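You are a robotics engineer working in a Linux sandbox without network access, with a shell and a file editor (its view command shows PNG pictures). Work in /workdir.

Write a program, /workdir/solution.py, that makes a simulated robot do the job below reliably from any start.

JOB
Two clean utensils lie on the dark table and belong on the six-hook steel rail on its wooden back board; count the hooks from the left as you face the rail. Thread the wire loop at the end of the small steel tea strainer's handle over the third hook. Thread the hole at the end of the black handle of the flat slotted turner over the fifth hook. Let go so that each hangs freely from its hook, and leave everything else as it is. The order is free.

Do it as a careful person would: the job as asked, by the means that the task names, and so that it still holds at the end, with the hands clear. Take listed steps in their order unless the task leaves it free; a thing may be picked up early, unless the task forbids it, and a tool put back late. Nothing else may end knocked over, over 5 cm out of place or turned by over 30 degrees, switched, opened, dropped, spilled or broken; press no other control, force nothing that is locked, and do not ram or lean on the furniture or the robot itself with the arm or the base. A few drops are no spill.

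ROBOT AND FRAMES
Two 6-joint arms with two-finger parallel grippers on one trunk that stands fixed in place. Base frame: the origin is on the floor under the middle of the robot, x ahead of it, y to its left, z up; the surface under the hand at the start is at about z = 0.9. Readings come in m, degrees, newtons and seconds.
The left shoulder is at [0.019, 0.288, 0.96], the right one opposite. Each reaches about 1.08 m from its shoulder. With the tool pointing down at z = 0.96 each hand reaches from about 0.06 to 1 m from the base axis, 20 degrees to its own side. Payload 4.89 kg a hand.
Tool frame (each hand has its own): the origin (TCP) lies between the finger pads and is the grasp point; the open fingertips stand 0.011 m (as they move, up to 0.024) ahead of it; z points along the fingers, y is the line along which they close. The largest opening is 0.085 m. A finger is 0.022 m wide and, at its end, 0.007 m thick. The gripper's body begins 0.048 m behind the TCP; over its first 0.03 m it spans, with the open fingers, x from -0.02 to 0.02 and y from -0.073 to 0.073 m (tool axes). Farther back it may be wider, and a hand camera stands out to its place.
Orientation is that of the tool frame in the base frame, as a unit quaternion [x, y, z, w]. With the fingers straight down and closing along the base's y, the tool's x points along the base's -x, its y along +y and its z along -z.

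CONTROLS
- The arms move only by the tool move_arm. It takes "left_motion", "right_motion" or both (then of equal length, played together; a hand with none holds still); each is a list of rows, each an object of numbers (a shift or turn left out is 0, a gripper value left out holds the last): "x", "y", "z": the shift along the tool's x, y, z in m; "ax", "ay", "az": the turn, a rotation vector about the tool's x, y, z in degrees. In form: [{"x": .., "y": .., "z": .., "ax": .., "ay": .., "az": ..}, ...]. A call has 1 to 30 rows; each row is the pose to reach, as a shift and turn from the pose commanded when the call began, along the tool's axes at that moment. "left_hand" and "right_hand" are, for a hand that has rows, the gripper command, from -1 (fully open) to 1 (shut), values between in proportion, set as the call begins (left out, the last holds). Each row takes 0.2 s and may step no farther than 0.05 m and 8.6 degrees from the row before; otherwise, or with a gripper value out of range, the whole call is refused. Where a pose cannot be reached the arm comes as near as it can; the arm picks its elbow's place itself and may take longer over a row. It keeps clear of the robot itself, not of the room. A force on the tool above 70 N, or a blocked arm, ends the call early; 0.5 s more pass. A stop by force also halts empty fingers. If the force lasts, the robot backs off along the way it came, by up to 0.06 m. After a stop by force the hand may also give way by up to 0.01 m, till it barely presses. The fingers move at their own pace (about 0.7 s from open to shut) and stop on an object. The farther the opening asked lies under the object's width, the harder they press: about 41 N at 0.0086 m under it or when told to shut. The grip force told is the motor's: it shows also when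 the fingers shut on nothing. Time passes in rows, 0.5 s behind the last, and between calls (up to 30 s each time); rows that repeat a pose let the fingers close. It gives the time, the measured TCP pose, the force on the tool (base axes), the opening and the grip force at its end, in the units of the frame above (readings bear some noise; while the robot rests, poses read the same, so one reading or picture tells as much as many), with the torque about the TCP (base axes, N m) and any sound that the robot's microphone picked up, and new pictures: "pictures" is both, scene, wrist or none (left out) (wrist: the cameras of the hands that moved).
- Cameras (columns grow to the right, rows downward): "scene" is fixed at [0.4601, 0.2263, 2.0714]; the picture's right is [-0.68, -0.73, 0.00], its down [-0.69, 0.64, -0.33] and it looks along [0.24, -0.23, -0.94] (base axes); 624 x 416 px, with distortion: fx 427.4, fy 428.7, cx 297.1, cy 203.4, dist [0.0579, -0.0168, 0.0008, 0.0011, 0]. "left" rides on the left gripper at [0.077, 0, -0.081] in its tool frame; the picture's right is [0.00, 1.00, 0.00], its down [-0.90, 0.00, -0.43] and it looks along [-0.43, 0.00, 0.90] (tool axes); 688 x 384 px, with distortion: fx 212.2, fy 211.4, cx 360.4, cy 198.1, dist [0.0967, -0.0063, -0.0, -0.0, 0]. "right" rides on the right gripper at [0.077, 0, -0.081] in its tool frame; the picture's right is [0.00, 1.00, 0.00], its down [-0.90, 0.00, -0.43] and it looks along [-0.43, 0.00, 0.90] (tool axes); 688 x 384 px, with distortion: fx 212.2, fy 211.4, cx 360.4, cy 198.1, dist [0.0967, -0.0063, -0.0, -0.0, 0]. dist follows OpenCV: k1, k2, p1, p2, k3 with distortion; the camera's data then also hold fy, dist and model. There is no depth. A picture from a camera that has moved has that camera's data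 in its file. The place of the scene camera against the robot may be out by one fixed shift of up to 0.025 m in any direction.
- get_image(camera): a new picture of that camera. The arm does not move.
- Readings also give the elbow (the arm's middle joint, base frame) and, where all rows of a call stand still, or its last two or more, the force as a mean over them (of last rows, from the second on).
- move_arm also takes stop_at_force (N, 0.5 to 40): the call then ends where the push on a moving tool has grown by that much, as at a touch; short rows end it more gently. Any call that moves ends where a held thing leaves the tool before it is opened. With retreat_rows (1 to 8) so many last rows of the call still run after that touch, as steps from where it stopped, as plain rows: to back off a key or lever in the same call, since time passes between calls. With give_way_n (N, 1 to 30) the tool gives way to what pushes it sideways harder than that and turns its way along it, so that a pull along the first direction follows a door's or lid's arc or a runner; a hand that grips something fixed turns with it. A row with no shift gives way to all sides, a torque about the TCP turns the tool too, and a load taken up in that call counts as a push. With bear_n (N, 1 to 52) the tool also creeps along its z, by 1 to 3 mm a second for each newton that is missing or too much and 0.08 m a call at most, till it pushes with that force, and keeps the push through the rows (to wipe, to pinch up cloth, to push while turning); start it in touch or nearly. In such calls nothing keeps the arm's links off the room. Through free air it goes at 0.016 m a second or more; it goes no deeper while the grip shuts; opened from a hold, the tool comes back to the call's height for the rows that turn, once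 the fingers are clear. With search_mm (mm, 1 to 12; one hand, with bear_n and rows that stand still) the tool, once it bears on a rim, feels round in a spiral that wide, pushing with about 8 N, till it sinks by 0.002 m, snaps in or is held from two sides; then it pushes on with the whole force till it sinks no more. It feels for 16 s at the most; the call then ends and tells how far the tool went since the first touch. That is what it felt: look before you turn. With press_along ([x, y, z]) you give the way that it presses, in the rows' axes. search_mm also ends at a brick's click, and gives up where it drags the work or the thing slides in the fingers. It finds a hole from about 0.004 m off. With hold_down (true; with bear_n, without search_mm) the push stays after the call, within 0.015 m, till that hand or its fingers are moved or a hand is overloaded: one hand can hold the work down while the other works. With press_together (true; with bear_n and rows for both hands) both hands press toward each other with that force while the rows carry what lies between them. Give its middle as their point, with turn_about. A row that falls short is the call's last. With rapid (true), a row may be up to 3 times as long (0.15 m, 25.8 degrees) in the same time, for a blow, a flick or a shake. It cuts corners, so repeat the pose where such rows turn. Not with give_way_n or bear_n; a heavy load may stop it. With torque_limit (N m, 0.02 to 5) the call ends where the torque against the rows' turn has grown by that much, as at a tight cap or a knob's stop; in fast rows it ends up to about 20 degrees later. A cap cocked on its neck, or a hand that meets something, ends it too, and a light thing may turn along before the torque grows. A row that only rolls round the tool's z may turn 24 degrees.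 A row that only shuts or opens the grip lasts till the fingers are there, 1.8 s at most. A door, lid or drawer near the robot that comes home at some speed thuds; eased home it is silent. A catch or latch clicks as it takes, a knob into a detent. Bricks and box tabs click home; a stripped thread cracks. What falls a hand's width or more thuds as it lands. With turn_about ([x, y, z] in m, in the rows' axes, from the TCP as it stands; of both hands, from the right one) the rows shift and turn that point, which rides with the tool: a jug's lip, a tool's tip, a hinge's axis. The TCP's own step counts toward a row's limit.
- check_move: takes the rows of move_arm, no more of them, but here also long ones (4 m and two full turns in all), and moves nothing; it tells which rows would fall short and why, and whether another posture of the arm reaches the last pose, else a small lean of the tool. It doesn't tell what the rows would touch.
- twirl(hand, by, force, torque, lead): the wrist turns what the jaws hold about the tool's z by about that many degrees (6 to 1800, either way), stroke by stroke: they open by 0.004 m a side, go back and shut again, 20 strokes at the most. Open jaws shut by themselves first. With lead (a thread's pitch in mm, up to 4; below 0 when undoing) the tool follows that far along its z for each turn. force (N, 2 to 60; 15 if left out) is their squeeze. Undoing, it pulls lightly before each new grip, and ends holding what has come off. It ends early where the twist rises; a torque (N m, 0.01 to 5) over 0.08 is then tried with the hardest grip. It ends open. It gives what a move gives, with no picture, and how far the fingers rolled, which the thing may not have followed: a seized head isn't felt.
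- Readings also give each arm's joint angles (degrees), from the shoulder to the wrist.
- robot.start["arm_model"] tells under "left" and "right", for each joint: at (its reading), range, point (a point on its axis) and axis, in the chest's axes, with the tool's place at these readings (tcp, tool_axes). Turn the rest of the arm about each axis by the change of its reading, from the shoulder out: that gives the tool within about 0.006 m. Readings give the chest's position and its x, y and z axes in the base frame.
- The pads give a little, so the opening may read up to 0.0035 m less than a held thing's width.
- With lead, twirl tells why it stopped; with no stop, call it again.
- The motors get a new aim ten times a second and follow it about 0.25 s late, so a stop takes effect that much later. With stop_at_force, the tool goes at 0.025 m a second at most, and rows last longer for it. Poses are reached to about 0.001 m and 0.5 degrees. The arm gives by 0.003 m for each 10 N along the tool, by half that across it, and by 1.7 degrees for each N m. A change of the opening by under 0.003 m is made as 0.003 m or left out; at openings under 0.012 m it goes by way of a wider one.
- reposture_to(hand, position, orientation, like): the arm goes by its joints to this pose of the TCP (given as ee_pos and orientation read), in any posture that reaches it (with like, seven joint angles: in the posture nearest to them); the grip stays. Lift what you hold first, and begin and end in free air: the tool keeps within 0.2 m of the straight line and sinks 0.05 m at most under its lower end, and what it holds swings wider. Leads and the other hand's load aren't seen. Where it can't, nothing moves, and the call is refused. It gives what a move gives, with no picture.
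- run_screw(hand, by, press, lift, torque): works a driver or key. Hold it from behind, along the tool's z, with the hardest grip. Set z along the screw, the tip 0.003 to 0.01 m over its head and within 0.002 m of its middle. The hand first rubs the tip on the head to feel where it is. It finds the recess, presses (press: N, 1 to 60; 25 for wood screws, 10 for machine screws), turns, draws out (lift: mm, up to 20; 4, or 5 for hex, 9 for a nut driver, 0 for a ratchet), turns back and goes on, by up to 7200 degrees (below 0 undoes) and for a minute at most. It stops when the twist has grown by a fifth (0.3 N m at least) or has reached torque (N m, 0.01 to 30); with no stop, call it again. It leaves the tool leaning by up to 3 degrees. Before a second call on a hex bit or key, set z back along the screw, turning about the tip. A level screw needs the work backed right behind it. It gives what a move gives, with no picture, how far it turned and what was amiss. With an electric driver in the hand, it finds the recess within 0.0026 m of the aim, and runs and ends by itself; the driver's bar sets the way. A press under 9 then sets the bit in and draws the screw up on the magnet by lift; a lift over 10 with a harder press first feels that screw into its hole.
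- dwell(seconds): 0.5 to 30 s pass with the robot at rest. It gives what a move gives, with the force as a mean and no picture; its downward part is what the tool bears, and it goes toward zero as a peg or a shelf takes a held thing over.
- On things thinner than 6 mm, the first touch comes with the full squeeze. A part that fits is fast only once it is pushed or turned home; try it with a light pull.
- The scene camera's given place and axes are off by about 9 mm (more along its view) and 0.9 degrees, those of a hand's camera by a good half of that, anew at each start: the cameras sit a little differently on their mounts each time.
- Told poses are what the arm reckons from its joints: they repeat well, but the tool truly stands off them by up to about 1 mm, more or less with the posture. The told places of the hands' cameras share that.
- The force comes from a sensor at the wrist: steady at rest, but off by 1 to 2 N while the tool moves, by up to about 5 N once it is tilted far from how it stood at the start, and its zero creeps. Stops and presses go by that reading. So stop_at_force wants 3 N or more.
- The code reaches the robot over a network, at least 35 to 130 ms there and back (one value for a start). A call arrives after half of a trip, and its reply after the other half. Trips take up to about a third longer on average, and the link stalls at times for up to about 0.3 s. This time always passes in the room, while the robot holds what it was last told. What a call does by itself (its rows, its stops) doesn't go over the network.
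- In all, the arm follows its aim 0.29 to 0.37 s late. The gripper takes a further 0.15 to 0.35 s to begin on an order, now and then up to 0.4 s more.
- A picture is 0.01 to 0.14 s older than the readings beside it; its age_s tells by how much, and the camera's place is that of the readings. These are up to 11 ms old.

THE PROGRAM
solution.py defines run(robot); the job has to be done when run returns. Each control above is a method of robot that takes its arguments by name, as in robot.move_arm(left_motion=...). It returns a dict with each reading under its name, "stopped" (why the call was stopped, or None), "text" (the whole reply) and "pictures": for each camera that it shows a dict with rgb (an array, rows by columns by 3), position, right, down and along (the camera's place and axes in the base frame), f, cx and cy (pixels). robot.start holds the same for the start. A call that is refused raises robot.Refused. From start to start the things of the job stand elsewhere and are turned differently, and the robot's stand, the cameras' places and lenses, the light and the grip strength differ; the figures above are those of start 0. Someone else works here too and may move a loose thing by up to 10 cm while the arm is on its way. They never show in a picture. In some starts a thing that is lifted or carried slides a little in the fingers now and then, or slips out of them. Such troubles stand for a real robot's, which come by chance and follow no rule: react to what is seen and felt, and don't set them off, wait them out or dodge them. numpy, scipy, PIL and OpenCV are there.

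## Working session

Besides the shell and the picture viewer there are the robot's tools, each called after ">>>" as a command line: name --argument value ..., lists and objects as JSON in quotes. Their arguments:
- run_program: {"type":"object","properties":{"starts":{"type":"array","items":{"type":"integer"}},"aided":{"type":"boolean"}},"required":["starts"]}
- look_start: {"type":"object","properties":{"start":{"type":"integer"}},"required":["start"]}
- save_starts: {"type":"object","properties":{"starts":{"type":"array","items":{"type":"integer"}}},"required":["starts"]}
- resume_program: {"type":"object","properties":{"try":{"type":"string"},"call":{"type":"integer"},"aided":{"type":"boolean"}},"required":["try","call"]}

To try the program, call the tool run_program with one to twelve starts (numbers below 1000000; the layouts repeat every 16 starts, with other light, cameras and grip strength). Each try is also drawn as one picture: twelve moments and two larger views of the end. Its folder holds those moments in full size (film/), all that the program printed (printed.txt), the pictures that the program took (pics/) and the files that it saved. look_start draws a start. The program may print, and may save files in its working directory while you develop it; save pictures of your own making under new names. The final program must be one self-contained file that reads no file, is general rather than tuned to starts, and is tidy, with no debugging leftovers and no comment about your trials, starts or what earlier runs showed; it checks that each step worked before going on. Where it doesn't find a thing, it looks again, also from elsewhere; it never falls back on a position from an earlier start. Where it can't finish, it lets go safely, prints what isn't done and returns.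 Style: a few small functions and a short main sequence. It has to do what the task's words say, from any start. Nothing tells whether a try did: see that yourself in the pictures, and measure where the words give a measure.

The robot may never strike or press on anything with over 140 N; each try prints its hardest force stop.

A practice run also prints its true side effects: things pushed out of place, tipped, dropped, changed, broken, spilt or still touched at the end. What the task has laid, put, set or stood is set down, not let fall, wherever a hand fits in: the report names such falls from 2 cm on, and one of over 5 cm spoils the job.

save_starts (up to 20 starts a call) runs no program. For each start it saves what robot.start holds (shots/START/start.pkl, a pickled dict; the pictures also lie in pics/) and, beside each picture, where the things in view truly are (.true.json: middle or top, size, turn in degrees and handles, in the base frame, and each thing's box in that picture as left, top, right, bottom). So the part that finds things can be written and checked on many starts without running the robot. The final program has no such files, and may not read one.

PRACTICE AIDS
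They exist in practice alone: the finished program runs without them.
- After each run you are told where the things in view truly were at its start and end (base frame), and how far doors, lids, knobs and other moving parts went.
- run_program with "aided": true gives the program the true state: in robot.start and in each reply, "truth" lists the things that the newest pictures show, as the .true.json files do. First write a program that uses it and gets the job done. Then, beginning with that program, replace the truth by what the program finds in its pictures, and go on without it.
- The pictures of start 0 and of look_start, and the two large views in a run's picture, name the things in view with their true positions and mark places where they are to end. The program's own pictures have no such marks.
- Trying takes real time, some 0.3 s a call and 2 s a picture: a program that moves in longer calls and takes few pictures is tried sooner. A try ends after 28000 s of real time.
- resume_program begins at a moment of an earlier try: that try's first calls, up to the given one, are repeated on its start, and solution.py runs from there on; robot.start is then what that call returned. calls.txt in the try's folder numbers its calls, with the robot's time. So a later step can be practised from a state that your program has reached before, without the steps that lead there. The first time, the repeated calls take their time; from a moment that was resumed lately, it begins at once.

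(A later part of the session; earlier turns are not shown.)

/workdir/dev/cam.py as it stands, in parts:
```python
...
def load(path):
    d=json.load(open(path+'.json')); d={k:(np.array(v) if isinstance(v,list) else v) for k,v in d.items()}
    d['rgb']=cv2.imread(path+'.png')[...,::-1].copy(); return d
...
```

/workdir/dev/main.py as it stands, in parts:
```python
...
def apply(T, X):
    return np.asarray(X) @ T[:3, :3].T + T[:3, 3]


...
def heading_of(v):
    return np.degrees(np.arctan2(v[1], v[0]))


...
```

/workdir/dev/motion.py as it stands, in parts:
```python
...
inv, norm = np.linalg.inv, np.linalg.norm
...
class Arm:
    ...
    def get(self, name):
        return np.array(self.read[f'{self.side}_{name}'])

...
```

```bash
cd /workdir; ls runs | tail -20; for s in 1 2 6 12; do echo "=== $s"; cut -c1-260 runs/021_start$s/printed.txt | grep -v '^spot' | head -90; done
```

```text
010_start0
011_start0
012_start0
013_start0
014_start0
015_start0
016_start0
017_start0
018_start0
019_start0
020_start1
020_start2
020_start3
020_start4
021_start1
021_start12
021_start2
021_start6
021_start7
021_start8
=== 1
pads [ 4.6 -3.5 -0.7] 1.2
rail [-0.1 -3.2 0.2 0. 0. -0.5] 0.68 [ 0 60 37 73 65 82 76 -1]
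touch 4.71 24.3 [0.7 1. 1.5]
width 0.0 [0.7 0.8 1.5]
Setback with the tea strainer: the fingers missed it.
touch 4.31 24.1 [1.2 1. 1.5]
width 17.5 [0.8 0.8 0.4]
hook [-1.4 0.4 0. ] 0.93
eye [-1.4 -1. 2.1] 1.05 slid [-0.4 0.1 7.5 -6.6]
not threaded [[ -5.7 0. 8.2 35. -0.6 -0.2 0.8] [ -5.2 -0. 7.4 35. -0.6 -0.3 1. ] [ -4.7 -0. 6.6 35. -0.4 -0.6 0.8] [ -4.1 -0. 5.9 35. -0.3 -0.8 0.9] [ -3.5 -0. 5. 35. -0.5 -0.6 0.8] [ -3. -0. 4.2 35. -0.4 -0.6 0.9] [ -2.4 -0. 3.4 35. -0.7 -0.6 0.9] [ -1.9 -0. 
hook [-1.1 0.4 -0.5] 0.9
eye [ 0.4 -0.3 -4.1] 1.03 slid [-4.2 0.1 -3.3 4. ]
not threaded [[-5.7 0. 8.2 35. 0.1 0.2 1.2] [-5.3 0. 7.6 35. 0.1 0.2 1.2] [-4.9 0. 6.9 35. 0.2 0.4 0.7] [-3.5 -0. 4.9 35. -0.1 0.6 0.6] [-2.5 -0. 3.6 35. -0.3 0.4 0.7] [-1.9 -0. 2.7 35. -0.2 0.2 1. ] [-1.4 -0. 2. 35. -0.2 0.2 1. ] [-0.9 -0. 1.2 35. -0.2 0.3 1.
hook [-1. 0.4 -0.4] 0.92
eye [-0.7 -1.3 0. ] 1.01 slid [-1.6 -0.1 4.3 -3.8]
not threaded [[ -5.7 0. 8.2 35. -0.3 -0.5 0.9] [ -5.2 -0. 7.4 35. -0. -0.6 1. ] [ -4.6 -0. 6.6 35. -0. -0.5 1.2] [ -4.2 -0. 6. 35. -0.3 -0.3 0.9] [ -3.7 -0. 5.3 35. -0. -0.3 1. ] [ -3.2 -0. 4.6 35. -0.2 -0.6 1.1] [ -2.7 -0. 3.8 35. -1.2 -0.2 1.1] [ -2.2 0. 3.1
hook [-1.3 0.5 -0. ] 0.89
eye [-0.8 0.7 -1.5] 0.98 slid [-3.6 0.1 0.5 -0.4]
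threaded 60 steps, entry from [-5.7 0. 8.2] to [ 4.7 -0.1 -6.8] maxF [0.4 1. 1.3]; end [-8.9 2.4 -8.6] maxF [ 4.7 3.4 12.8] pull [-1.4 -1. 1.3]
hangs [ -4.4 0.7 4.2 -31.5 1.1 -3.4] 0.89
touch 13.66 25.3 [-0.8 -2.2 -0.7]
width 8.9 [-0.8 -1.8 -1.3]
! 550.2 [-119.7 0.5 -83.4] [-82.5 -0.3 117.6] [ 6.7 0.3 0. 88.2 53.9 94.7 -6.2] [-2.4 -3. -1.6] 0.0 stopped in row 6 (left hand): the held thing left the tool; the commanded pose is now the measured one
Setback with the slotted turner: it slipped out of the fingers.
touch 13.44 25.6 [-2.2 -3.2 -0.6]
width 8.9 [-1.6 -2.8 -1.6]
! 584.0 [-32.3 -0.6 46.8] [-0. -0.1 -0. ] [ 10. -0.9 0. 98. 63.9 100.8 -15.7] [-1.8 -2.7 -2.2] 0.0 stopped in row 9 (left hand): the held thing left the tool; the commanded pose is now the measured one
Setback with the slotted turner: it slipped out of the fingers.
touch 12.6 25.6 [-1.4 -3.3 -0.8]
width 8.9 [-1.2 -3.2 -1.5]
! 617.5 [-81.3 -0.1 115.4] [ 0. 0. -0.] [ 10.1 1.4 0. 108.3 76.3 100.6 -15.9] [-1.6 -3.2 -1.6] 0.0 stopped in row 5 (left hand): the held thing left the tool; the commanded pose is now the measured one
Setback with the slotted turner: it slipped out of the fingers.
touch 12.08 25.4 [-2. -2.7 -0.5]
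width 8.9 [-1.6 -2.5 -1.4]
! 659.4 [-4.6 -0.5 -2.9] [-3.3 -0.2 4.6] [ 4.2 -18.7 0. 118.5 125.3 65.5 139.2] [1.1 1.1 1.2] 0.0 stopped in row 28 (left hand): the held thing left the tool; the commanded pose is now the measured one
Setback with the slotted turner: it slipped out of the fingers.
touch 12.64 25.4 [0.4 0.3 1.2]
width 8.9 [0.4 0.5 0.5]
! 704.4 [-53.7 -20. -19.5] [-9.3 -9.3 -1.6] [ 27.6 -5.8 0. 114.8 171.7 95.2 168.9] [3.9 4.4 2.7] 0.0 stopped in row 9 (left hand): the held thing left the tool; the commanded pose is now the measured one
Setback with the slotted turner: it slipped out of the fingers.
touch 13.25 25.3 [1.7 1.6 1.9]
width 8.9 [1.6 1.6 1.2]
hook [-0.4 0.8 -1.4] 0.91
eye [ 5.3 0.7 -0.6] 1.24 slid [ 1.9 0.4 -4.3 2.2]
not threaded [[-2.1 0. 9.8 12. -0. 0.4 0.6] [-1.5 -0. 7.2 12. 0.1 0.2 0.6] [-0.8 -0. 3.7 12. -0.2 0.8 1.8] [-0.6 0.1 3. 12. 0.4 0.9 1.4] [-0.4 0.1 2.3 12. 0.5 0.5 2. ] [-0.3 0.1 1.8 12. -0.1 0.1 1.5] [-0.1 0.1 0.8 12. -0.2 0.4 1.9] [ 0.1 0.1 0.2 12. -0. 0.3 1.
hook [-0.7 0.9 -1.4] 0.91
eye [ 4.3 0.4 -1. ] 1.25 slid [-1.9 0.1 11.8 -5.1]
not threaded [[-2.1 0. 9.8 12. -0.6 -0.3 0.4] [-1.3 0. 6.3 12. -0.2 0.2 0.9] [-1. 0. 4.7 12. -0.4 -0.4 1.9] [-0.9 0. 4.2 12. -0.3 0.4 1.7] [-0.8 0. 3.4 12. -0.1 0. 2. ]] pull [0.1 0.1 0.3]
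hook [-0.4 0.9 -1.4] 0.81
eye [-0.9 -0. 3. ] 1.13 slid [-5.6 -0.2 5.7 -2.5]
threaded 39 steps, entry from [-2.1 0. 9.8] to [ 1.4 0. -6.7] maxF [0.4 0.6 1.1]; end [ 15.2 -0.8 -20.1] maxF [7. 1. 1.4] pull [-0.7 -0.1 -0.4]
hangs [ 2.3 1. 7.5 -2.1 -1. 0. ] 0.95
=== 2
pads [-1.4 3.7 -6.1] 1.33
rail [-1.2 -1.3 1. 0. 0. 0.2] 0.67 [ 7 65 27 67 57 71 80 -2]
touch 3.59 24.4 [ 1. -1. 0.]
width 17.7 [ 0.4 -0.5 0.2]
hook [-1.9 0.6 -1.2] 0.98
eye [-1.3 -1.6 1.7] 0.97 slid [ 0.1 0.2 0.4 -0.1]
not threaded [[-5.7 0. 8.2 35. 0.6 -0.2 1.2] [-5.4 -0. 7.7 35. 0.2 0.1 1.4] [-5. -0. 7.2 35. -0.1 0.3 1.9] [-4.8 -0. 6.9 35. -0.1 0.1 1.9] [-4.6 0. 6.5 35. -0.1 0.1 1.5]] pull [-0. 0. -0.]
hook [-1.9 0.5 -0.9] 0.97
eye [-2.2 -0.1 2.1] 0.95 slid [-0.5 -0.1 0.6 -0.4]
threaded 60 steps, entry from [-5.7 0. 8.2] to [-0.9 1. -6.7] maxF [4.4 1.6 3.2]; end [ 4.2 0.5 -16.4] maxF [5.6 2. 9.1] pull [-6. -0.3 -3.5]
hangs [-1.8 1.2 10.7 -1.8 2.5 0.7] 1.09
touch 12.28 25.7 [ 1.1 0.2 -0.5]
width 0.0 [ 1. 0.3 -1.8]
Setback with the slotted turner: the fingers missed it.
touch 12.43 25.5 [ 0.5 0.9 -1.1]
width 8.7 [ 0.5 0.8 -0.3]
hook [-1.9 1. -0.8] 0.98
eye [-1.6 0.3 4. ] 1.34 slid [-0.9 0.5 0.6 -0.2]
threaded 32 steps, entry from [-2.1 0. 9.8] to [ 1.2 -0.2 -5.9] maxF [1. 1. 0.9]; end [ 12.5 -0.4 -19.1] maxF [2.7 1. 2.5] pull [-0.3 0.2 -0.2]
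hangs [ 1.5 -0.9 8.5 -1.1 -1.9 -0.3] 1.02
=== 6
pads [-13. -1.4 8.1] 1.23
rail [ 0.8 0.4 -0. 0. 0. -0.1] 0.6 [ 2 48 18 61 52 69 72 -2]
touch 4.92 24.1 [0. 0.9 1.1]
width 17.6 [0.3 0.8 0.1]
! 66.4 [-17.7 -0.8 105. ] [-0.2 0. -0. ] [ 27.8 6.4 0. 100. 106.3 99.9 -89.7] [ 0.4 1.1 -0.4] 0.0 stopped in row 7 (left hand): the held thing left the tool; the commanded pose is now the measured one
Setback with the tea strainer: it slipped out of the fingers.
touch 4.95 24.2 [0.1 0.8 0.8]
width 17.6 [-0.6 1.3 3.5]
! 108.0 [ 1.6 -10. 1. ] [-33.3 -6.9 84.7] [ 22.2 11.3 0. 75.6 71.4 97.1 -24.3] [-0.5 1.2 0.9] 0.0 stopped in row 14 (left hand): the held thing left the tool; the commanded pose is now the measured one
Setback with the tea strainer: it slipped out of the fingers.
touch 1.96 24.1 [-0.3 0.9 1.5]
width 17.6 [-0.1 0.3 1.7]
hook [-0.4 -0.2 -1.5] 0.97
eye [ 1. 0.2 -4.1] 1.01 slid [ 1.5 -0.7 -6.3 9.2]
threaded 41 steps, entry from [-5.7 0. 8.2] to [ 4.2 0.2 -6.9] maxF [1.8 0.6 2.2]; end [ -1.5 2.1 -12.1] maxF [ 3.9 2.4 22.5] pull [-8.7 0.5 1.8]
hangs [-2.2 1.2 -2.5 -2.5 4.4 0. ] 0.93
touch 13.76 25.8 [-0.3 -1.6 0.6]
width 8.8 [-0.6 -1.9 -0.1]
hook [-2.3 -0.5 -1.3] 1.02
eye [ 2.4 -1. -0.9] 1.18 slid [-8.3 -1.1 6. -2.6]
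! 336.6 [-26.4 -15.7 159.3] [-2.2 0.1 3.3] [ 30.1 47.5 0. 67.5 217.4 115. 167.6] [ 8.9 0.1 -3.7] 0.0 stopped in row 1 (left hand): the held thing left the tool; the commanded pose is now the measured one
Setback with the slotted turner: it slipped out of the fingers.
Setback with the slotted turner: it was not found on the table.
Setback with the slotted turner: it was not found on the table.
Setback with the slotted turner: it was not found on the table.
Setback with the slotted turner: it was not found on the table.
Setback with the slotted turner: it was not found on the table.
Not done: the slotted turner does not hang on hook 5.
=== 12
pads [ 2.4 -5.2 -1.5] 1.24
rail [-1.9 -0.3 -1.1 0. 0. 0.2] 0.63 [-1 45 35 74 79 69 70 -4]
touch 3.62 24.1 [ 0.5 -1.1 0. ]
width 17.5 [ 0.1 -0.9 2. ]
! 59.0 [-21. 0.5 117.5] [0.1 0.1 0. ] [ 1.4 -22.7 0. 128.5 113.8 83.7 141. ] [ 0.5 -0.4 -1. ] 0.0 stopped in row 6 (left hand): the held thing left the tool; the commanded pose is now the measured one
Setback with the tea strainer: it slipped out of the fingers.
touch 3.75 24.3 [ 0.9 -0.6 1.2]
width 17.5 [ 1. -1.2 1.3]
hook [-1.7 1.2 0.8] 0.97
eye [ 0.4 1.2 -2.3] 0.96 slid [-8. 0.8 -1. 1.7]
not threaded [[ -5.7 0. 8.2 35. -0.1 0. 0.3] [ -4.3 0. 6.2 35. -0.8 -0.1 0.3] [ -3.4 0. 4.8 35. -0.1 0.3 0.5] [ -2. 0. 2.8 35. 0. 0.3 0.4] [ -0.6 0. 0.9 35. -0.3 0.2 0.9] [ -0.1 0. 0. 35. -0.1 0.3 0.4] [ 1.3 0. -1.9 35. -0.3 0.9 0. ] [ 2. 0.1 -2.8 35. -0. 0.9 
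! 172.0 [-0.2 -0. 3.8] [ 0.4 0.5 -0.5] [ 3.4 -5.2 0. 93.7 149.5 91.3 169. ] [ 3.5 -1. -2.8] 0.0 stopped in row 3 (left hand): the held thing left the tool; the commanded pose is now the measured one
Setback with the tea strainer: it slipped out of the fingers.
Setback with the tea strainer: it was not found on the table.
touch 12.5 25.7 [1.6 0.7 1.7]
width 9.0 [0.9 0.9 0.7]
! 278.3 [-73.5 -0.2 104.1] [-0.1 -0.1 0.1] [ 19.7 15.3 0. 93.7 90.9 120.4 -56.5] [1.6 0. 0.5] 0.0 stopped in row 5 (left hand): the held thing left the tool; the commanded pose is now the measured one
Setback with the slotted turner: it slipped out of the fingers.
touch 11.65 25.7 [1.3 0.1 0.7]
width 9.0 [1.4 0.2 0. ]
! 316.8 [-0.5 -0.2 0.8] [-0.1 -0.2 -0. ] [ 19.4 12.6 0. 78.2 71.9 120.3 -55.9] [1.4 0.3 0.1] 0.0 stopped in row 12 (left hand): the held thing left the tool; the commanded pose is now the measured one
Setback with the slotted turner: it slipped out of the fingers.
touch 13.69 25.4 [ 1.3 -0.2 1.8]
width 9.0 [ 1.4 -0.1 0.5]
! 351.5 [-80.5 -0.3 115.4] [-0.1 -0.1 -0. ] [ 19.5 16.4 0. 94.2 91.6 120.1 -55. ] [ 1.9 -0.3 0.4] 0.0 stopped in row 5 (left hand): the held thing left the tool; the commanded pose is now the measured one
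Setback with the slotted turner: it slipped out of the fingers.
Setback with the tea strainer: it was not found on the table.
Setback with the tea strainer: it was not found on the table.
Setback with the tea strainer: it was not found on the table.
touch 12.5 25.5 [0.8 0.2 1.3]
width 9.0 [1.2 0.3 1.6]
! 576.9 [-65.6 -0.5 94. ] [-0.2 -0. 0.1] [ 19.3 15.2 0. 91.7 88. 119.9 -55.5] [1.6 0.3 0.5] 0.0 stopped in row 6 (left hand): the held thing left the tool; the commanded pose is now the measured one
Setback with the slotted turner: it slipped out of the fingers.
touch 12.45 25.8 [1.3 0.7 1.8]
width 9.0 [1. 0.3 0.8]
! 613.1 [-78.9 -0.8 112.4] [-0.2 -0.2 0. ] [ 19.2 16.3 0. 93.8 91.3 119.8 -55.1] [1.3 0.7 0.4] 0.0 stopped in row 5 (left hand): the held thing left the tool; the commanded pose is now the measured one
Setback with the slotted turner: it slipped out of the fingers.
touch 12.5 25.6 [2. 0.3 1.2]
width 9.0 [1.9 0.4 0.6]
! 649.9 [-55.3 -0.2 79.2] [-0.1 -0.2 -0. ] [ 19. 15. 0. 89.1 84.6 119.6 -54.6] [1.3 1.1 0.7] 0.0 stopped in row 7 (left hand): the held thing left the tool; the commanded pose is now the measured one
Setback with the slotted turner: it slipped out of the fingers.
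Not done: the tea strainer does not hang on hook 3.
Not done: the slotted turner does not hang on hook 5.
```

```bash
cd /workdir; cat dev/lab.py; python3 - <<'E'
import pickle
R=pickle.load(open('runs/021_start12/replies.pkl','rb'))
print(len(R)); print(R[40])
E
```

```text
import sys,glob,pickle,time
exec(open('/workdir/dev/main.py').read()); exec(open('/workdir/dev/dbg.py').read())
np.set_printoptions(precision=1,suppress=True,linewidth=200)
def views(run,tag='*',only=None):
    out=[]
    for f in sorted(glob.glob(f'/workdir/runs/{run}*/v*_{tag}.pkl')):
        if only is not None and int(f.split('/')[-1][1:4]) not in only: continue
        d=pickle.load(open(f,'rb'))
        v=View(d['pic'],d['tool'],d.get('error',np.zeros(3))); v.d=d; v.name=f.split('/')[-2]+'/'+f.split('/')[-1][:-4]
        v.truth={t['name']:t for t in d['truth'] or []}; out.append(v)
    return out
def sheet(path,ims,cols):
    H=max(i.shape[0] for i in ims); W=max(i.shape[1] for i in ims); rows=-(-len(ims)//cols)
    M=np.zeros((H*rows,W*cols,3),np.uint8)
    for k,i in enumerate(ims): M[k//cols*H:k//cols*H+i.shape[0],k%cols*W:k%cols*W+i.shape[1]]=i if i.ndim==3 else i[...,None]
    cv2.imwrite(path,M[...,::-1])
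def draw(v,shape,T,sc=2,box=None):
    im=cv2.resize(v.rgb,None,fx=sc,fy=sc,interpolation=cv2.INTER_CUBIC)
    for p in v.pixels(apply(T,shape[:,:3])): cv2.circle(im,(int(round((p[0]+.5)*sc-.5)),int(round((p[1]+.5)*sc-.5))),1,(0,255,0),-1)
    return im if box is None else im[box[1]*sc:box[3]*sc,box[0]*sc:box[2]*sc]
276
{'stopped': None, 'time': 117.3, 'left_ee_pos': [0.7035, 0.234, 1.3566], 'left_orientation': [0.865, -0.112, 0.487, -0.045], 'left_contact_force': [2.3, -0.9, -3.4], 'left_mean force': [2.22, -0.52, -2.98], 'left_ft_torque': [0.12, -0.24, 0.2], 'left_grip_width': 0.0175, 'left_gripper_force': 30.2, 'left_joint angles': [5.7, 1.2, 0.0, 86.9, 146.5, 93.1, 169.2], 'left_elbow': [0.0679, 0.4119, 1.385], "left joints allow a turn about the tool's z of": [340.0, 0.0], 'tag': 'sight'}
```

```bash
cd /workdir; python3 - <<'E'
import pickle, numpy as np
for s in (1,2,6,12):
    R=pickle.load(open(f'runs/021_start{s}/replies.pkl','rb'))
    print('start',s)
    last=None
    for i,r in enumerate(R):
        if r['tag'] in('fetch_and_hang',) or (r['tag']=='pick_up' and r['left_gripper_force']>5):
            print('  ',i,r['time'],r['tag'],np.round(r['left_ee_pos'],3),r['left_grip_width'],r['left_gripper_force'],r['left_contact_force'],r['left_ft_torque'],(r['stopped'] or '')[:18], r.get('heard'))
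E
cat runs/021_start12/calls.txt | sed -n 150,175p | cut -c1-300; ls runs/021_start12 | head -30
```

```text
start 1
   22 68.1 pick_up [ 0.307 -0.076  0.926] 0.0 21.4 [0.7, 0.8, 1.5] [-0.16, 0.14, -0.01]  None
   38 116.1 pick_up [ 0.393 -0.099  0.926] 0.0175 27.4 [0.8, 0.8, 0.4] [-0.15, 0.15, -0.02]  None
   39 119.2 fetch_and_hang [ 0.394 -0.098  1.14 ] 0.0175 27.7 [1.1, 0.9, -0.1] [-0.14, 0.15, -0.02]  None
   40 125.9 fetch_and_hang [0.444 0.046 1.139] 0.0175 28.4 [-1.8, -2.5, -1.7] [0.32, -0.17, -0.13]  None
   41 131.2 fetch_and_hang [0.481 0.151 1.14 ] 0.0175 28.3 [1.7, 1.7, 0.6] [-0.19, 0.2, -0.24]  None
   398 545.4 pick_up [0.363 0.291 0.926] 0.0089 27.6 [-0.8, -1.8, -1.3] [0.31, -0.01, -0.11]  None
   399 548.5 fetch_and_hang [0.363 0.291 1.14 ] 0.0089 27.8 [-1.1, -2.0, -2.7] [0.36, 0.01, -0.17]  None
   400 550.2 fetch_and_hang [0.384 0.267 1.14 ] 0.0 20.1 [-2.4, -3.0, -1.6] [0.42, -0.14, -0.28] stopped in row 6 ( thud
   412 581.7 pick_up [0.376 0.275 0.927] 0.0089 27.2 [-1.6, -2.8, -1.6] [0.42, -0.06, -0.24]  None
   413 584.0 fetch_and_hang [0.375 0.275 1.083] 0.0 22.3 [-1.8, -2.7, -2.2] [0.42, -0.03, -0.26] stopped in row 9 ( thud
   425 616.1 pick_up [0.371 0.274 0.927] 0.0089 27.9 [-1.2, -3.2, -1.5] [0.45, 0.0, -0.25]  None
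   426 617.5 fetch_and_hang [0.371 0.274 0.999] 0.0 21.9 [-1.6, -3.2, -1.6] [0.44, -0.06, -0.29] stopped in row 5 ( None
   438 650.1 pick_up [0.37  0.274 0.927] 0.0089 28.2 [-1.6, -2.5, -1.4] [0.37, -0.06, -0.22]  None
   439 653.2 fetch_and_hang [0.37  0.274 1.14 ] 0.0089 27.9 [-1.8, -3.0, -2.8] [0.46, -0.05, -0.29]  None
   440 659.4 fetch_and_hang [0.476 0.154 1.14 ] 0.0 21.3 [1.1, 1.1, 1.2] [-0.08, 0.13, -0.16] stopped in row 28  thud
   452 697.3 pick_up [0.443 0.155 0.926] 0.0089 27.9 [0.4, 0.5, 0.5] [-0.05, 0.01, -0.09]  None
   453 700.5 fetch_and_hang [0.442 0.156 1.14 ] 0.0089 28.4 [0.5, 0.3, -0.9] [-0.06, -0.01, -0.1]  None
   454 702.0 fetch_and_hang [0.479 0.151 1.14 ] 0.0089 27.4 [0.9, 1.2, 0.3] [-0.11, 0.11, -0.16]  None
   471 747.9 pick_up [0.542 0.08  0.927] 0.0089 27.7 [1.6, 1.6, 1.2] [-0.16, 0.23, -0.2]  None
   472 751.0 fetch_and_hang [0.542 0.081 1.14 ] 0.0089 28.3 [1.5, 1.2, 0.1] [-0.14, 0.2, -0.2]  None
   473 752.6 fetch_and_hang [0.48  0.151 1.14 ] 0.0089 27.5 [1.5, 1.2, 0.6] [-0.08, 0.2, -0.19]  None
start 2
   42 126.1 pick_up [ 0.424 -0.102  0.926] 0.0177 33.1 [0.4, -0.5, 0.2] [0.04, 0.0, 0.01]  None
   43 129.2 fetch_and_hang [ 0.425 -0.103  1.14 ] 0.0177 32.9 [-0.1, -0.2, -0.9] [0.02, -0.05, -0.01]  None
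   44 135.9 fetch_and_hang [0.452 0.02  1.139] 0.0177 32.5 [-1.2, -0.3, 0.3] [0.0, -0.2, -0.1]  None
   45 142.6 fetch_and_hang [0.48  0.142 1.14 ] 0.0177 33.1 [0.9, -0.5, -1.6] [-0.04, 0.03, -0.06]  None
   46 143.7 fetch_and_hang [0.482 0.15  1.14 ] 0.0177 32.6 [1.8, -1.2, -2.0] [0.04, 0.1, -0.05]  None
   154 299.6 pick_up [0.475 0.28  0.927] 0.0 25.2 [1.0, 0.3, -1.8] [-0.18, 0.03, -0.11]  None
   166 337.1 pick_up [0.398 0.228 0.927] 0.0087 32.9 [0.5, 0.8, -0.3] [-0.14, 0.01, -0.09]  None
   167 340.2 fetch_and_hang [0.398 0.228 1.14 ] 0.0087 32.7 [0.8, 0.8, -2.4] [-0.23, 0.01, -0.11]  None
   168 342.1 fetch_and_hang [0.479 0.149 1.14 ] 0.0087 32.9 [1.4, -1.7, -2.0] [0.12, 0.08, 0.0]  None
start 6
   23 64.7 pick_up [0.48  0.093 0.926] 0.0176 34.1 [0.3, 0.8, 0.1] [-0.1, 0.04, 0.01]  None
   24 66.4 fetch_and_hang [0.48  0.094 1.034] 0.0 24.1 [0.4, 1.1, -0.4] [-0.14, 0.08, 0.0] stopped in row 7 ( None
   36 101.7 pick_up [0.492 0.124 0.926] 0.0176 33.5 [-0.6, 1.3, 3.5] [-0.33, 0.11, -0.05]  None
   37 104.8 fetch_and_hang [0.493 0.125 1.14 ] 0.0176 33.4 [0.5, 1.3, -0.8] [-0.15, 0.05, -0.02]  None
   38 108.0 fetch_and_hang [0.49  0.132 1.14 ] 0.0 27.7 [-0.5, 1.2, 0.9] [-0.17, -0.1, 0.02] stopped in row 14  thud
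   50 138.7 pick_up [0.477 0.164 0.926] 0.0176 33.8 [-0.1, 0.3, 1.7] [-0.16, 0.06, 0.01]  None
   51 141.8 fetch_and_hang [0.476 0.164 1.14 ] 0.0176 33.6 [-0.2, 1.2, 0.0] [-0.13, -0.03, -0.01]  None
   52 148.4 fetch_and_hang [0.479 0.152 1.14 ] 0.0176 34.2 [0.3, -1.7, -0.5] [0.2, 0.02, 0.0]  None
   53 150.5 fetch_and_hang [0.479 0.15  1.14 ] 0.0176 34.0 [1.8, -1.6, -1.6] [0.1, 0.11, 0.01]  None
   125 272.1 pick_up [0.633 0.083 0.927] 0.0088 33.4 [-0.6, -1.9, -0.1] [0.24, -0.06, 0.03]  None
   126 275.1 fetch_and_hang [0.633 0.083 1.14 ] 0.0088 33.3 [-0.2, -2.1, -1.2] [0.23, -0.04, 0.01]  None
   127 277.6 fetch_and_hang [0.48  0.151 1.14 ] 0.0088 33.3 [1.6, -1.4, -1.9] [0.11, 0.11, 0.0]  None
start 12
   19 57.4 pick_up [0.402 0.251 0.926] 0.0175 30.7 [0.1, -0.9, 2.0] [0.21, 0.13, 0.05]  None
   20 59.0 fetch_and_hang [0.401 0.251 1.021] 0.0 25.2 [0.5, -0.4, -1.0] [0.05, 0.04, 0.02] stopped in row 6 ( None
   32 96.4 pick_up [0.42  0.238 0.926] 0.0175 30.3 [1.0, -1.2, 1.3] [0.22, 0.13, 0.05]  None
   33 99.5 fetch_and_hang [0.419 0.238 1.14 ] 0.0175 30.6 [0.4, -0.8, -1.0] [0.09, 0.02, 0.03]  None
   34 101.2 fetch_and_hang [0.48  0.151 1.14 ] 0.0175 30.3 [0.5, -0.5, -2.3] [-0.03, -0.06, 0.08]  None
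   138 276.8 pick_up [0.539 0.237 0.927] 0.009 31.0 [0.9, 0.9, 0.7] [-0.26, 0.1, 0.08]  None
   139 278.3 fetch_and_hang [0.539 0.236 1.013] 0.0 24.9 [1.6, 0.0, 0.5] [-0.09, 0.16, 0.11] stopped in row 5 ( None
   151 313.9 pick_up [0.539 0.239 0.927] 0.009 30.5 [1.4, 0.2, 0.0] [-0.06, 0.13, 0.1]  None
   152 316.8 fetch_and_hang [0.538 0.239 1.139] 0.0 25.1 [1.4, 0.3, 0.1] [-0.1, 0.13, 0.09] stopped in row 12  thud
   164 350.2 pick_up [0.539 0.237 0.927] 0.009 30.8 [1.4, -0.1, 0.5] [-0.08, 0.13, 0.08]  None
   165 351.5 fetch_and_hang [0.539 0.236 0.999] 0.0 23.1 [1.9, -0.3, 0.4] [-0.05, 0.21, 0.12] stopped in row 5 ( None
   246 575.2 pick_up [0.54  0.238 0.926] 0.009 31.1 [1.2, 0.3, 1.6] [-0.08, 0.15, 0.1]  None
   247 576.9 fetch_and_hang [0.54  0.238 1.025] 0.0 23.0 [1.6, 0.3, 0.5] [-0.13, 0.16, 0.1] stopped in row 6 ( None
   259 611.7 pick_up [0.542 0.238 0.927] 0.009 31.1 [1.0, 0.3, 0.8] [-0.16, 0.08, 0.06]  None
   260 613.1 fetch_and_hang [0.541 0.238 1.003] 0.0 23.2 [1.3, 0.7, 0.4] [-0.16, 0.15, 0.07] stopped in row 5 ( None
   272 648.0 pick_up [0.542 0.239 0.927] 0.009 31.0 [1.9, 0.4, 0.6] [-0.14, 0.22, 0.1]  None
   273 649.9 fetch_and_hang [0.541 0.239 1.043] 0.0 24.7 [1.3, 1.1, 0.7] [-0.24, 0.12, 0.08] stopped in row 7 ( None
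150 221.6 s move_arm
151 221.6 s get_image
152 223.3 s move_arm
153 223.4 s get_image
154 229.4 s move_arm
155 230.9 s move_arm
156 230.9 s get_image
157 232.7 s move_arm
158 232.8 s get_image
159 238.3 s move_arm
160 239.8 s move_arm
161 239.8 s get_image
162 241.6 s move_arm
163 241.7 s get_image
164 246.7 s move_arm
165 247.6 s move_arm
166 250.0 s move_arm
167 252.1 s move_arm
168 252.1 s get_image
169 253.9 s move_arm
170 253.9 s get_image
171 260.7 s move_arm
172 262.6 s move_arm
173 262.6 s get_image
174 264.4 s move_arm
175 264.4 s get_image
calls.txt
film
film.png
pics
printed.txt
replies.pkl
solution.py
v001_calibrate.pkl
v002_find_rail.pkl
v003_find_rail.pkl
v004_find_rail.pkl
v005_spot.pkl
v006_spot.pkl
v007_spot.pkl
v008_spot.pkl
v009_spot.pkl
v010_spot.pkl
v011_spot.pkl
v012_spot.pkl
v013_spot.pkl
v014_spot.pkl
v015_sight.pkl
v016_sight.pkl
v017_thread.pkl
v018_thread.pkl
v019_thread.pkl
v020_thread.pkl
v021_thread.pkl
v022_thread.pkl
v023_spot.pkl
```

```bash
cd /workdir/dev; cat > t8.py <<'E'
from lab import *
def series(run):
    print('==',run)
    for f in sorted(glob.glob(f'/workdir/runs/{run}/v*_*.pkl')):
        d=pickle.load(open(f,'rb'))
        if d['tag'] not in('sight','thread'): continue
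        name='turner' if d['w']<0.012 else 'strainer'
        t=[x for x in d['truth'] or [] if name in x['name']]
        if not t: continue
        t=t[0]; Ti=inv(d['tool'])
        c,h=apply(Ti,t['centre'])*1000,apply(Ti,t['handles'][0])*1000
        g=Ti[:3,:3]@[0,0,-1]
        print(f[-14:-4],round(d['time']),name[:3],'centre',c,'handle',h,'ang',round(heading_of((h-c)[::2]),1),'g',g)
for r in sys.argv[1:]: series(r)
E
python3 t8.py 021_start1 021_start6 021_start12 021_start2
```

```text
== 021_start1
v019_sight 145 str centre [-18.4   0.4   1.4] handle [20.7 -0.  14.2] ang 18.1 g [-0.8  0.2  0.5]
v020_sight 147 str centre [-17.7   0.1   1.4] handle [21.2 -0.2 14.5] ang 18.5 g [-0.8  0.2  0.5]
021_thread 153 str centre [-18.2  -0.8   1.8] handle [21.7 -0.5 14.5] ang 17.7 g [-0.8  0.2  0.6]
022_thread 159 str centre [-18.   -0.1   0.9] handle [21.1  0.4 14.2] ang 18.8 g [-0.8  0.2  0.6]
023_thread 164 str centre [-18.1  -0.3   1.1] handle [20.6 -0.5 14.3] ang 18.7 g [-0.8  0.2  0.6]
024_thread 170 str centre [-17.8   0.2   1.6] handle [21.  -0.1 14.8] ang 18.9 g [-0.8  0.2  0.6]
025_thread 176 str centre [-18.    0.2   1.4] handle [21.1  0.3 14.7] ang 18.8 g [-0.8  0.2  0.6]
026_thread 182 str centre [-18.1  -0.5   1.5] handle [21.7  0.2 14.2] ang 17.7 g [-0.8  0.2  0.6]
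027_thread 187 str centre [-18.1   0.3   1.9] handle [20.8 -0.1 13.9] ang 17.1 g [-0.8  0.2  0.6]
028_thread 193 str centre [-17.8  -0.2   1.2] handle [21.6 -0.7 14.8] ang 19.1 g [-0.8  0.2  0.6]
029_thread 199 str centre [-18.6  -0.6   2.1] handle [21.1 -0.  15. ] ang 18.0 g [-0.9  0.2  0.4]
030_thread 205 str centre [-18.2  -0.3   1.9] handle [21.5 -0.7 14. ] ang 16.9 g [-1.   0.2  0.1]
v031_sight 251 str centre [-25.1   0.2   5.9] handle [15.1 -0.3 14.2] ang 11.7 g [-0.8  0.2  0.6]
v032_sight 254 str centre [-25.3   0.2   5.8] handle [14.8 -0.6 14.5] ang 12.2 g [-0.8  0.2  0.6]
033_thread 259 str centre [-24.5  -0.    5.7] handle [14.9 -0.1 14.3] ang 12.4 g [-0.8  0.2  0.6]
034_thread 265 str centre [-25.7   0.4   6. ] handle [15.8  0.2 14.8] ang 11.9 g [-0.8  0.2  0.5]
035_thread 271 str centre [-25.   -0.4   5.5] handle [15.7 -0.6 14.6] ang 12.6 g [-0.8  0.2  0.6]
036_thread 276 str centre [-25.1  -0.3   6.4] handle [15.  -0.4 15. ] ang 12.1 g [-0.8  0.2  0.5]
037_thread 282 str centre [-25.1  -0.    6.1] handle [15.1 -0.  14.4] ang 11.7 g [-0.8  0.2  0.5]
038_thread 288 str centre [-25.7   0.    5.9] handle [15.2 -0.3 13.8] ang 10.9 g [-0.8  0.2  0.5]
039_thread 294 str centre [-25.4  -0.1   5.8] handle [14.7 -0.  14.3] ang 11.9 g [-0.8  0.2  0.5]
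v040_sight 332 str centre [-25.2  -0.4   5.3] handle [15.5 -0.5 14.5] ang 12.7 g [-0.8  0.2  0.5]
v041_sight 334 str centre [-25.    0.1   6. ] handle [15.1 -0.6 14.5] ang 11.9 g [-0.8  0.2  0.5]
042_thread 340 str centre [-24.6   0.    6.6] handle [15.  -0.1 14.4] ang 11.1 g [-0.8  0.2  0.6]
043_thread 345 str centre [-25.   -0.2   6. ] handle [15.5  0.3 14.7] ang 12.0 g [-0.8  0.2  0.6]
044_thread 351 str centre [-25.6  -0.    6.1] handle [15.4 -0.4 13.8] ang 10.7 g [-0.8  0.2  0.6]
045_thread 357 str centre [-24.5   0.    6.1] handle [15.6 -0.4 14.5] ang 11.9 g [-0.8  0.2  0.6]
046_thread 362 str centre [-24.9   0.2   6.2] handle [15.2 -0.2 14.6] ang 11.9 g [-0.8  0.2  0.6]
047_thread 368 str centre [-25.   -0.4   6. ] handle [16.2  0.2 14.3] ang 11.3 g [-0.8  0.2  0.6]
048_thread 374 str centre [-25.8  -0.3   6.1] handle [15.5 -0.1 14.2] ang 11.1 g [-0.8  0.2  0.6]
049_thread 380 str centre [-25.   -0.8   5.8] handle [15.5 -0.3 14.2] ang 11.7 g [-0.8  0.2  0.6]
050_thread 385 str centre [-25.1   0.4   6.7] handle [15.   0.4 14.6] ang 11.2 g [-0.9  0.2  0.4]
051_thread 391 str centre [-24.7  -0.4   4.5] handle [15.2  0.1 15.4] ang 15.3 g [-1.   0.2  0.1]
v052_sight 436 str centre [-28.7   0.    6.6] handle [12.2  0.4 12.6] ang 8.3 g [-0.8  0.2  0.6]
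v053_sight 438 str centre [-28.6  -0.6   6.6] handle [11.5 -0.3 13. ] ang 9.0 g [-0.8  0.2  0.6]
054_thread 444 str centre [-29.    0.1   6.9] handle [12.   0.5 12.7] ang 8.0 g [-0.8  0.2  0.6]
055_thread 450 str centre [-28.9   0.    6.5] handle [12.6  0.1 12.7] ang 8.4 g [-0.8  0.2  0.6]
056_thread 455 str centre [-28.5  -0.6   6.4] handle [12.2 -0.  13.4] ang 9.7 g [-0.8  0.2  0.6]
057_thread 461 str centre [-28.4  -0.2   6.1] handle [12.  -0.5 13. ] ang 9.7 g [-0.8  0.2  0.6]
058_thread 467 str centre [-28.1   0.1   6.3] handle [12.4 -0.4 13.1] ang 9.5 g [-0.8  0.2  0.6]
059_thread 472 str centre [-28.3   0.2   6.7] handle [12.3 -0.  12.3] ang 7.8 g [-0.8  0.2  0.6]
060_thread 478 str centre [-29.1  -0.2   6.2] handle [12.4  0.  12.7] ang 8.8 g [-0.8  0.2  0.6]
061_thread 484 str centre [-28.2  -0.4   6.5] handle [12.4 -0.1 12.9] ang 9.0 g [-0.8  0.2  0.5]
062_thread 490 str centre [-28.6  -0.2   6. ] handle [12.6 -0.6 13.5] ang 10.3 g [-0.9  0.2  0.2]
063_thread 495 str centre [-25.5  -0.8  -3.3] handle [11.8 -0.5 14.6] ang 25.6 g [-1.   0.2 -0.1]
v089_sight 768 tur centre [-27.5   0.1   8.1] handle [60.4  0.2 66.5] ang 33.6 g [-0.7  0.1  0.7]
v090_sight 770 tur centre [-27.4   0.1   7.4] handle [59.9 -0.  66.4] ang 34.1 g [-0.7  0.1  0.7]
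091_thread 776 tur centre [-27.2  -0.4   7.8] handle [60.1 -0.6 65.7] ang 33.6 g [-0.8  0.1  0.6]
092_thread 782 tur centre [-27.6   0.6   8.5] handle [61.2  0.2 65.2] ang 32.6 g [-0.8  0.1  0.6]
093_thread 787 tur centre [-28.1  -0.1   9.6] handle [62.1  0.1 62.8] ang 30.5 g [-0.8  0.1  0.6]
094_thread 793 tur centre [-27.9   0.3   9.8] handle [63.3  0.  62. ] ang 29.8 g [-0.8  0.1  0.6]
095_thread 799 tur centre [-28.5   0.1  10.2] handle [64.2 -0.3 60.4] ang 28.5 g [-0.8  0.1  0.6]
v096_sight 830 tur centre [-28.4  -0.3  10.4] handle [63.8  0.2 60.5] ang 28.5 g [-0.8  0.1  0.6]
v097_sight 833 tur centre [-28.5   0.1  10.2] handle [64.  -0.3 60.7] ang 28.6 g [-0.8  0.1  0.6]
098_thread 838 tur centre [-28.1   0.3  10.4] handle [63.8  0.1 60.2] ang 28.5 g [-0.7  0.1  0.7]
099_thread 844 tur centre [-28.3   0.7  10.3] handle [65.   0.5 59.1] ang 27.6 g [-0.7  0.1  0.7]
v100_sight 866 tur centre [-29.2   0.2  11.1] handle [64.8  0.3 58.8] ang 26.9 g [-0.7  0.1  0.7]
v101_sight 869 tur centre [-28.8  -0.2  10.9] handle [64.8 -0.2 59.7] ang 27.5 g [-0.7  0.1  0.7]
102_thread 874 tur centre [-32.4  -0.5  15.9] handle [64.8 -0.  55.8] ang 22.3 g [-0.7  0.1  0.7]
103_thread 880 tur centre [-32.7  -0.1  16.8] handle [64.  -0.2 56.1] ang 22.1 g [-0.7  0.1  0.7]
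104_thread 886 tur centre [-32.6  -0.3  16.1] handle [64.5 -0.3 56.2] ang 22.4 g [-0.7  0.1  0.7]
105_thread 892 tur centre [-32.9   0.1  17.2] handle [65.3  0.4 54.2] ang 20.6 g [-0.7  0.1  0.7]
106_thread 898 tur centre [-32.7  -0.9  16.9] handle [64.9  0.2 55.5] ang 21.6 g [-0.9  0.3  0.4]
107_thread 905 tur centre [-33.2   0.6  17.4] handle [66.   0.  53.7] ang 20.1 g [-1.   0.3  0.1]
== 021_start6
v021_sight 164 str centre [-19.4   0.4   0.9] handle [18.6  0.2 15. ] ang 20.4 g [-0.8  0.2  0.5]
v022_sight 166 str centre [-19.8  -0.2   0.8] handle [19.2 -0.1 15.4] ang 20.6 g [-0.8  0.2  0.5]
023_thread 171 str centre [-19.6  -0.1   0.1] handle [19.4 -0.1 15. ] ang 21.0 g [-0.9  0.2  0.4]
024_thread 177 str centre [-19.8  -0.    1.1] handle [19.5  0.1 15.2] ang 19.8 g [-0.9  0.2  0.4]
025_thread 182 str centre [-19.4  -0.    0.8] handle [19.1  0.2 14.9] ang 20.0 g [-0.9  0.2  0.4]
026_thread 187 str centre [-19.9   0.2   0.4] handle [18.9  0.1 15.6] ang 21.4 g [-0.9  0.2  0.4]
027_thread 193 str centre [-19.    0.3   0.7] handle [19.6  0.8 14.5] ang 19.8 g [-0.9  0.2  0.2]
028_thread 198 str centre [-19.8   0.2   0.4] handle [19.1 -0.4 15.1] ang 20.7 g [-1.   0.2 -0.1]
029_thread 203 str centre [-16.1   0.5  -5.5] handle [18.6  0.6 16.8] ang 32.6 g [-0.9  0.2 -0.4]
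v039_sight 292 tur centre [-36.4   0.1  11. ] handle [57.   0.5 59.7] ang 27.6 g [-0.7  0.1  0.7]
v040_sight 294 tur centre [-36.4   0.3  10.8] handle [57.5 -0.1 59.5] ang 27.4 g [-0.7  0.1  0.7]
041_thread 299 tur centre [-41.2  -0.4  17.8] handle [57.3  0.7 54.5] ang 20.5 g [-0.7  0.1  0.7]
042_thread 304 tur centre [-40.8   0.3  17.1] handle [57.4  0.2 55.1] ang 21.2 g [-0.7  0.1  0.7]
043_thread 310 tur centre [-40.5   0.6  17.2] handle [57.5  0.7 54.8] ang 21.0 g [-0.7  0.1  0.7]
044_thread 315 tur centre [-41.    0.5  19.3] handle [59.6  0.4 51.4] ang 17.7 g [-0.8  0.2  0.6]
045_thread 321 tur centre [-41.5   0.8  19.7] handle [59.5  0.6 50.8] ang 17.1 g [-0.9  0.3  0.4]
046_thread 328 tur centre [-41.3   0.4  19.1] handle [59.   0.3 50.4] ang 17.4 g [-1.   0.2  0. ]
== 021_start12
v015_sight 115 str centre [-28.9   0.2   3.7] handle [10.2 -0.  14.7] ang 15.8 g [-0.8  0.2  0.5]
v016_sight 117 str centre [-29.6  -0.1   3.9] handle [11.1 -0.1 15.1] ang 15.5 g [-0.8  0.2  0.5]
017_thread 123 str centre [-30.5  -0.3   4.9] handle [ 9.7  0.1 15.4] ang 14.7 g [-0.9  0.2  0.5]
018_thread 128 str centre [-30.3   0.1   4.9] handle [ 9.7 -0.4 15.1] ang 14.3 g [-0.8  0.2  0.5]
019_thread 133 str centre [-30.7   0.4   5.8] handle [ 9.7  0.3 14.8] ang 12.5 g [-0.9  0.2  0.5]
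020_thread 138 str centre [-30.    0.3   5.5] handle [ 9.5 -0.1 14.9] ang 13.4 g [-0.8  0.2  0.5]
021_thread 144 str centre [-31.1  -0.1   5.7] handle [10.1  0.1 15.4] ang 13.2 g [-0.9  0.2  0.4]
022_thread 149 str centre [-28.2  -0.2  -1. ] handle [ 9.4 -0.1 15.4] ang 23.6 g [-1.   0.2  0. ]
== 021_start2
v023_sight 157 str centre [-17.2   0.1  -0.1] handle [21.2  0.2 16.2] ang 23.0 g [-0.8  0.2  0.5]
v024_sight 160 str centre [-17.5   0.4  -0.8] handle [20.3 -0.4 16.3] ang 24.3 g [-0.8  0.2  0.5]
025_thread 165 str centre [-16.9  -0.3  -0.5] handle [20.6  0.4 16.2] ang 24.0 g [-0.8  0.2  0.5]
v026_sight 188 str centre [-17.1   0.1  -0.4] handle [21.  -0.6 15.6] ang 22.8 g [-0.8  0.2  0.5]
v027_sight 191 str centre [-17.1  -0.5  -0.5] handle [20.5 -0.1 16.1] ang 23.9 g [-0.8  0.2  0.5]
028_thread 196 str centre [-17.3   0.3   0.5] handle [20.5  0.7 16.6] ang 23.1 g [-0.8  0.2  0.5]
029_thread 202 str centre [-17.1  -0.4  -0.4] handle [20.6 -0.  15.9] ang 23.4 g [-0.8  0.2  0.5]
030_thread 207 str centre [-17.    0.3  -0.7] handle [20.8 -0.4 16.3] ang 24.3 g [-0.8  0.2  0.5]
031_thread 213 str centre [-16.8  -0.5  -0.1] handle [20.8 -0.  16.4] ang 23.7 g [-0.8  0.2  0.5]
032_thread 218 str centre [-17.3  -0.   -0.1] handle [20.3  0.3 16.3] ang 23.6 g [-0.8  0.2  0.5]
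033_thread 224 str centre [-16.8  -0.1  -0.5] handle [20.8  0.2 16. ] ang 23.6 g [-0.9  0.2  0.4]
034_thread 229 str centre [-17.1  -0.2  -1. ] handle [21.1 -0.  15.8] ang 23.8 g [-1.   0.2  0.1]
035_thread 235 str centre [-17.2   0.1  -1.1] handle [20.8 -0.4 15.4] ang 23.4 g [-1.   0.2 -0.2]
036_thread 240 str centre [-17.2  -0.1  -1.8] handle [20.   0.1 15.9] ang 25.6 g [-1.   0.2 -0.3]
037_thread 246 str centre [-16.1  -0.1  -2.4] handle [20.8  0.2 16.4] ang 26.9 g [-1.   0.2 -0.3]
v047_sight 357 tur centre [-21.5  -0.7   5.8] handle [63.9  0.1 66.7] ang 35.5 g [-0.7  0.1  0.7]
v048_sight 359 tur centre [-21.7  -0.4   5.6] handle [64.2 -0.1 67.2] ang 35.6 g [-0.7  0.1  0.7]
049_thread 364 tur centre [-22.   -0.3   6.2] handle [63.8  0.2 67. ] ang 35.3 g [-0.7  0.1  0.7]
050_thread 370 tur centre [-21.2  -0.5   5.9] handle [63.8 -0.4 66.4] ang 35.4 g [-0.7  0.1  0.7]
051_thread 376 tur centre [-21.4   0.1   6. ] handle [64.  -0.4 67.3] ang 35.7 g [-0.8  0.2  0.6]
052_thread 384 tur centre [-22.4   0.    5.7] handle [64.9 -0.2 65.8] ang 34.5 g [-0.9  0.2  0.3]
053_thread 390 tur centre [-21.6   0.5   6. ] handle [64.7 -0.  65.1] ang 34.4 g [-1.   0.2 -0. ]
```

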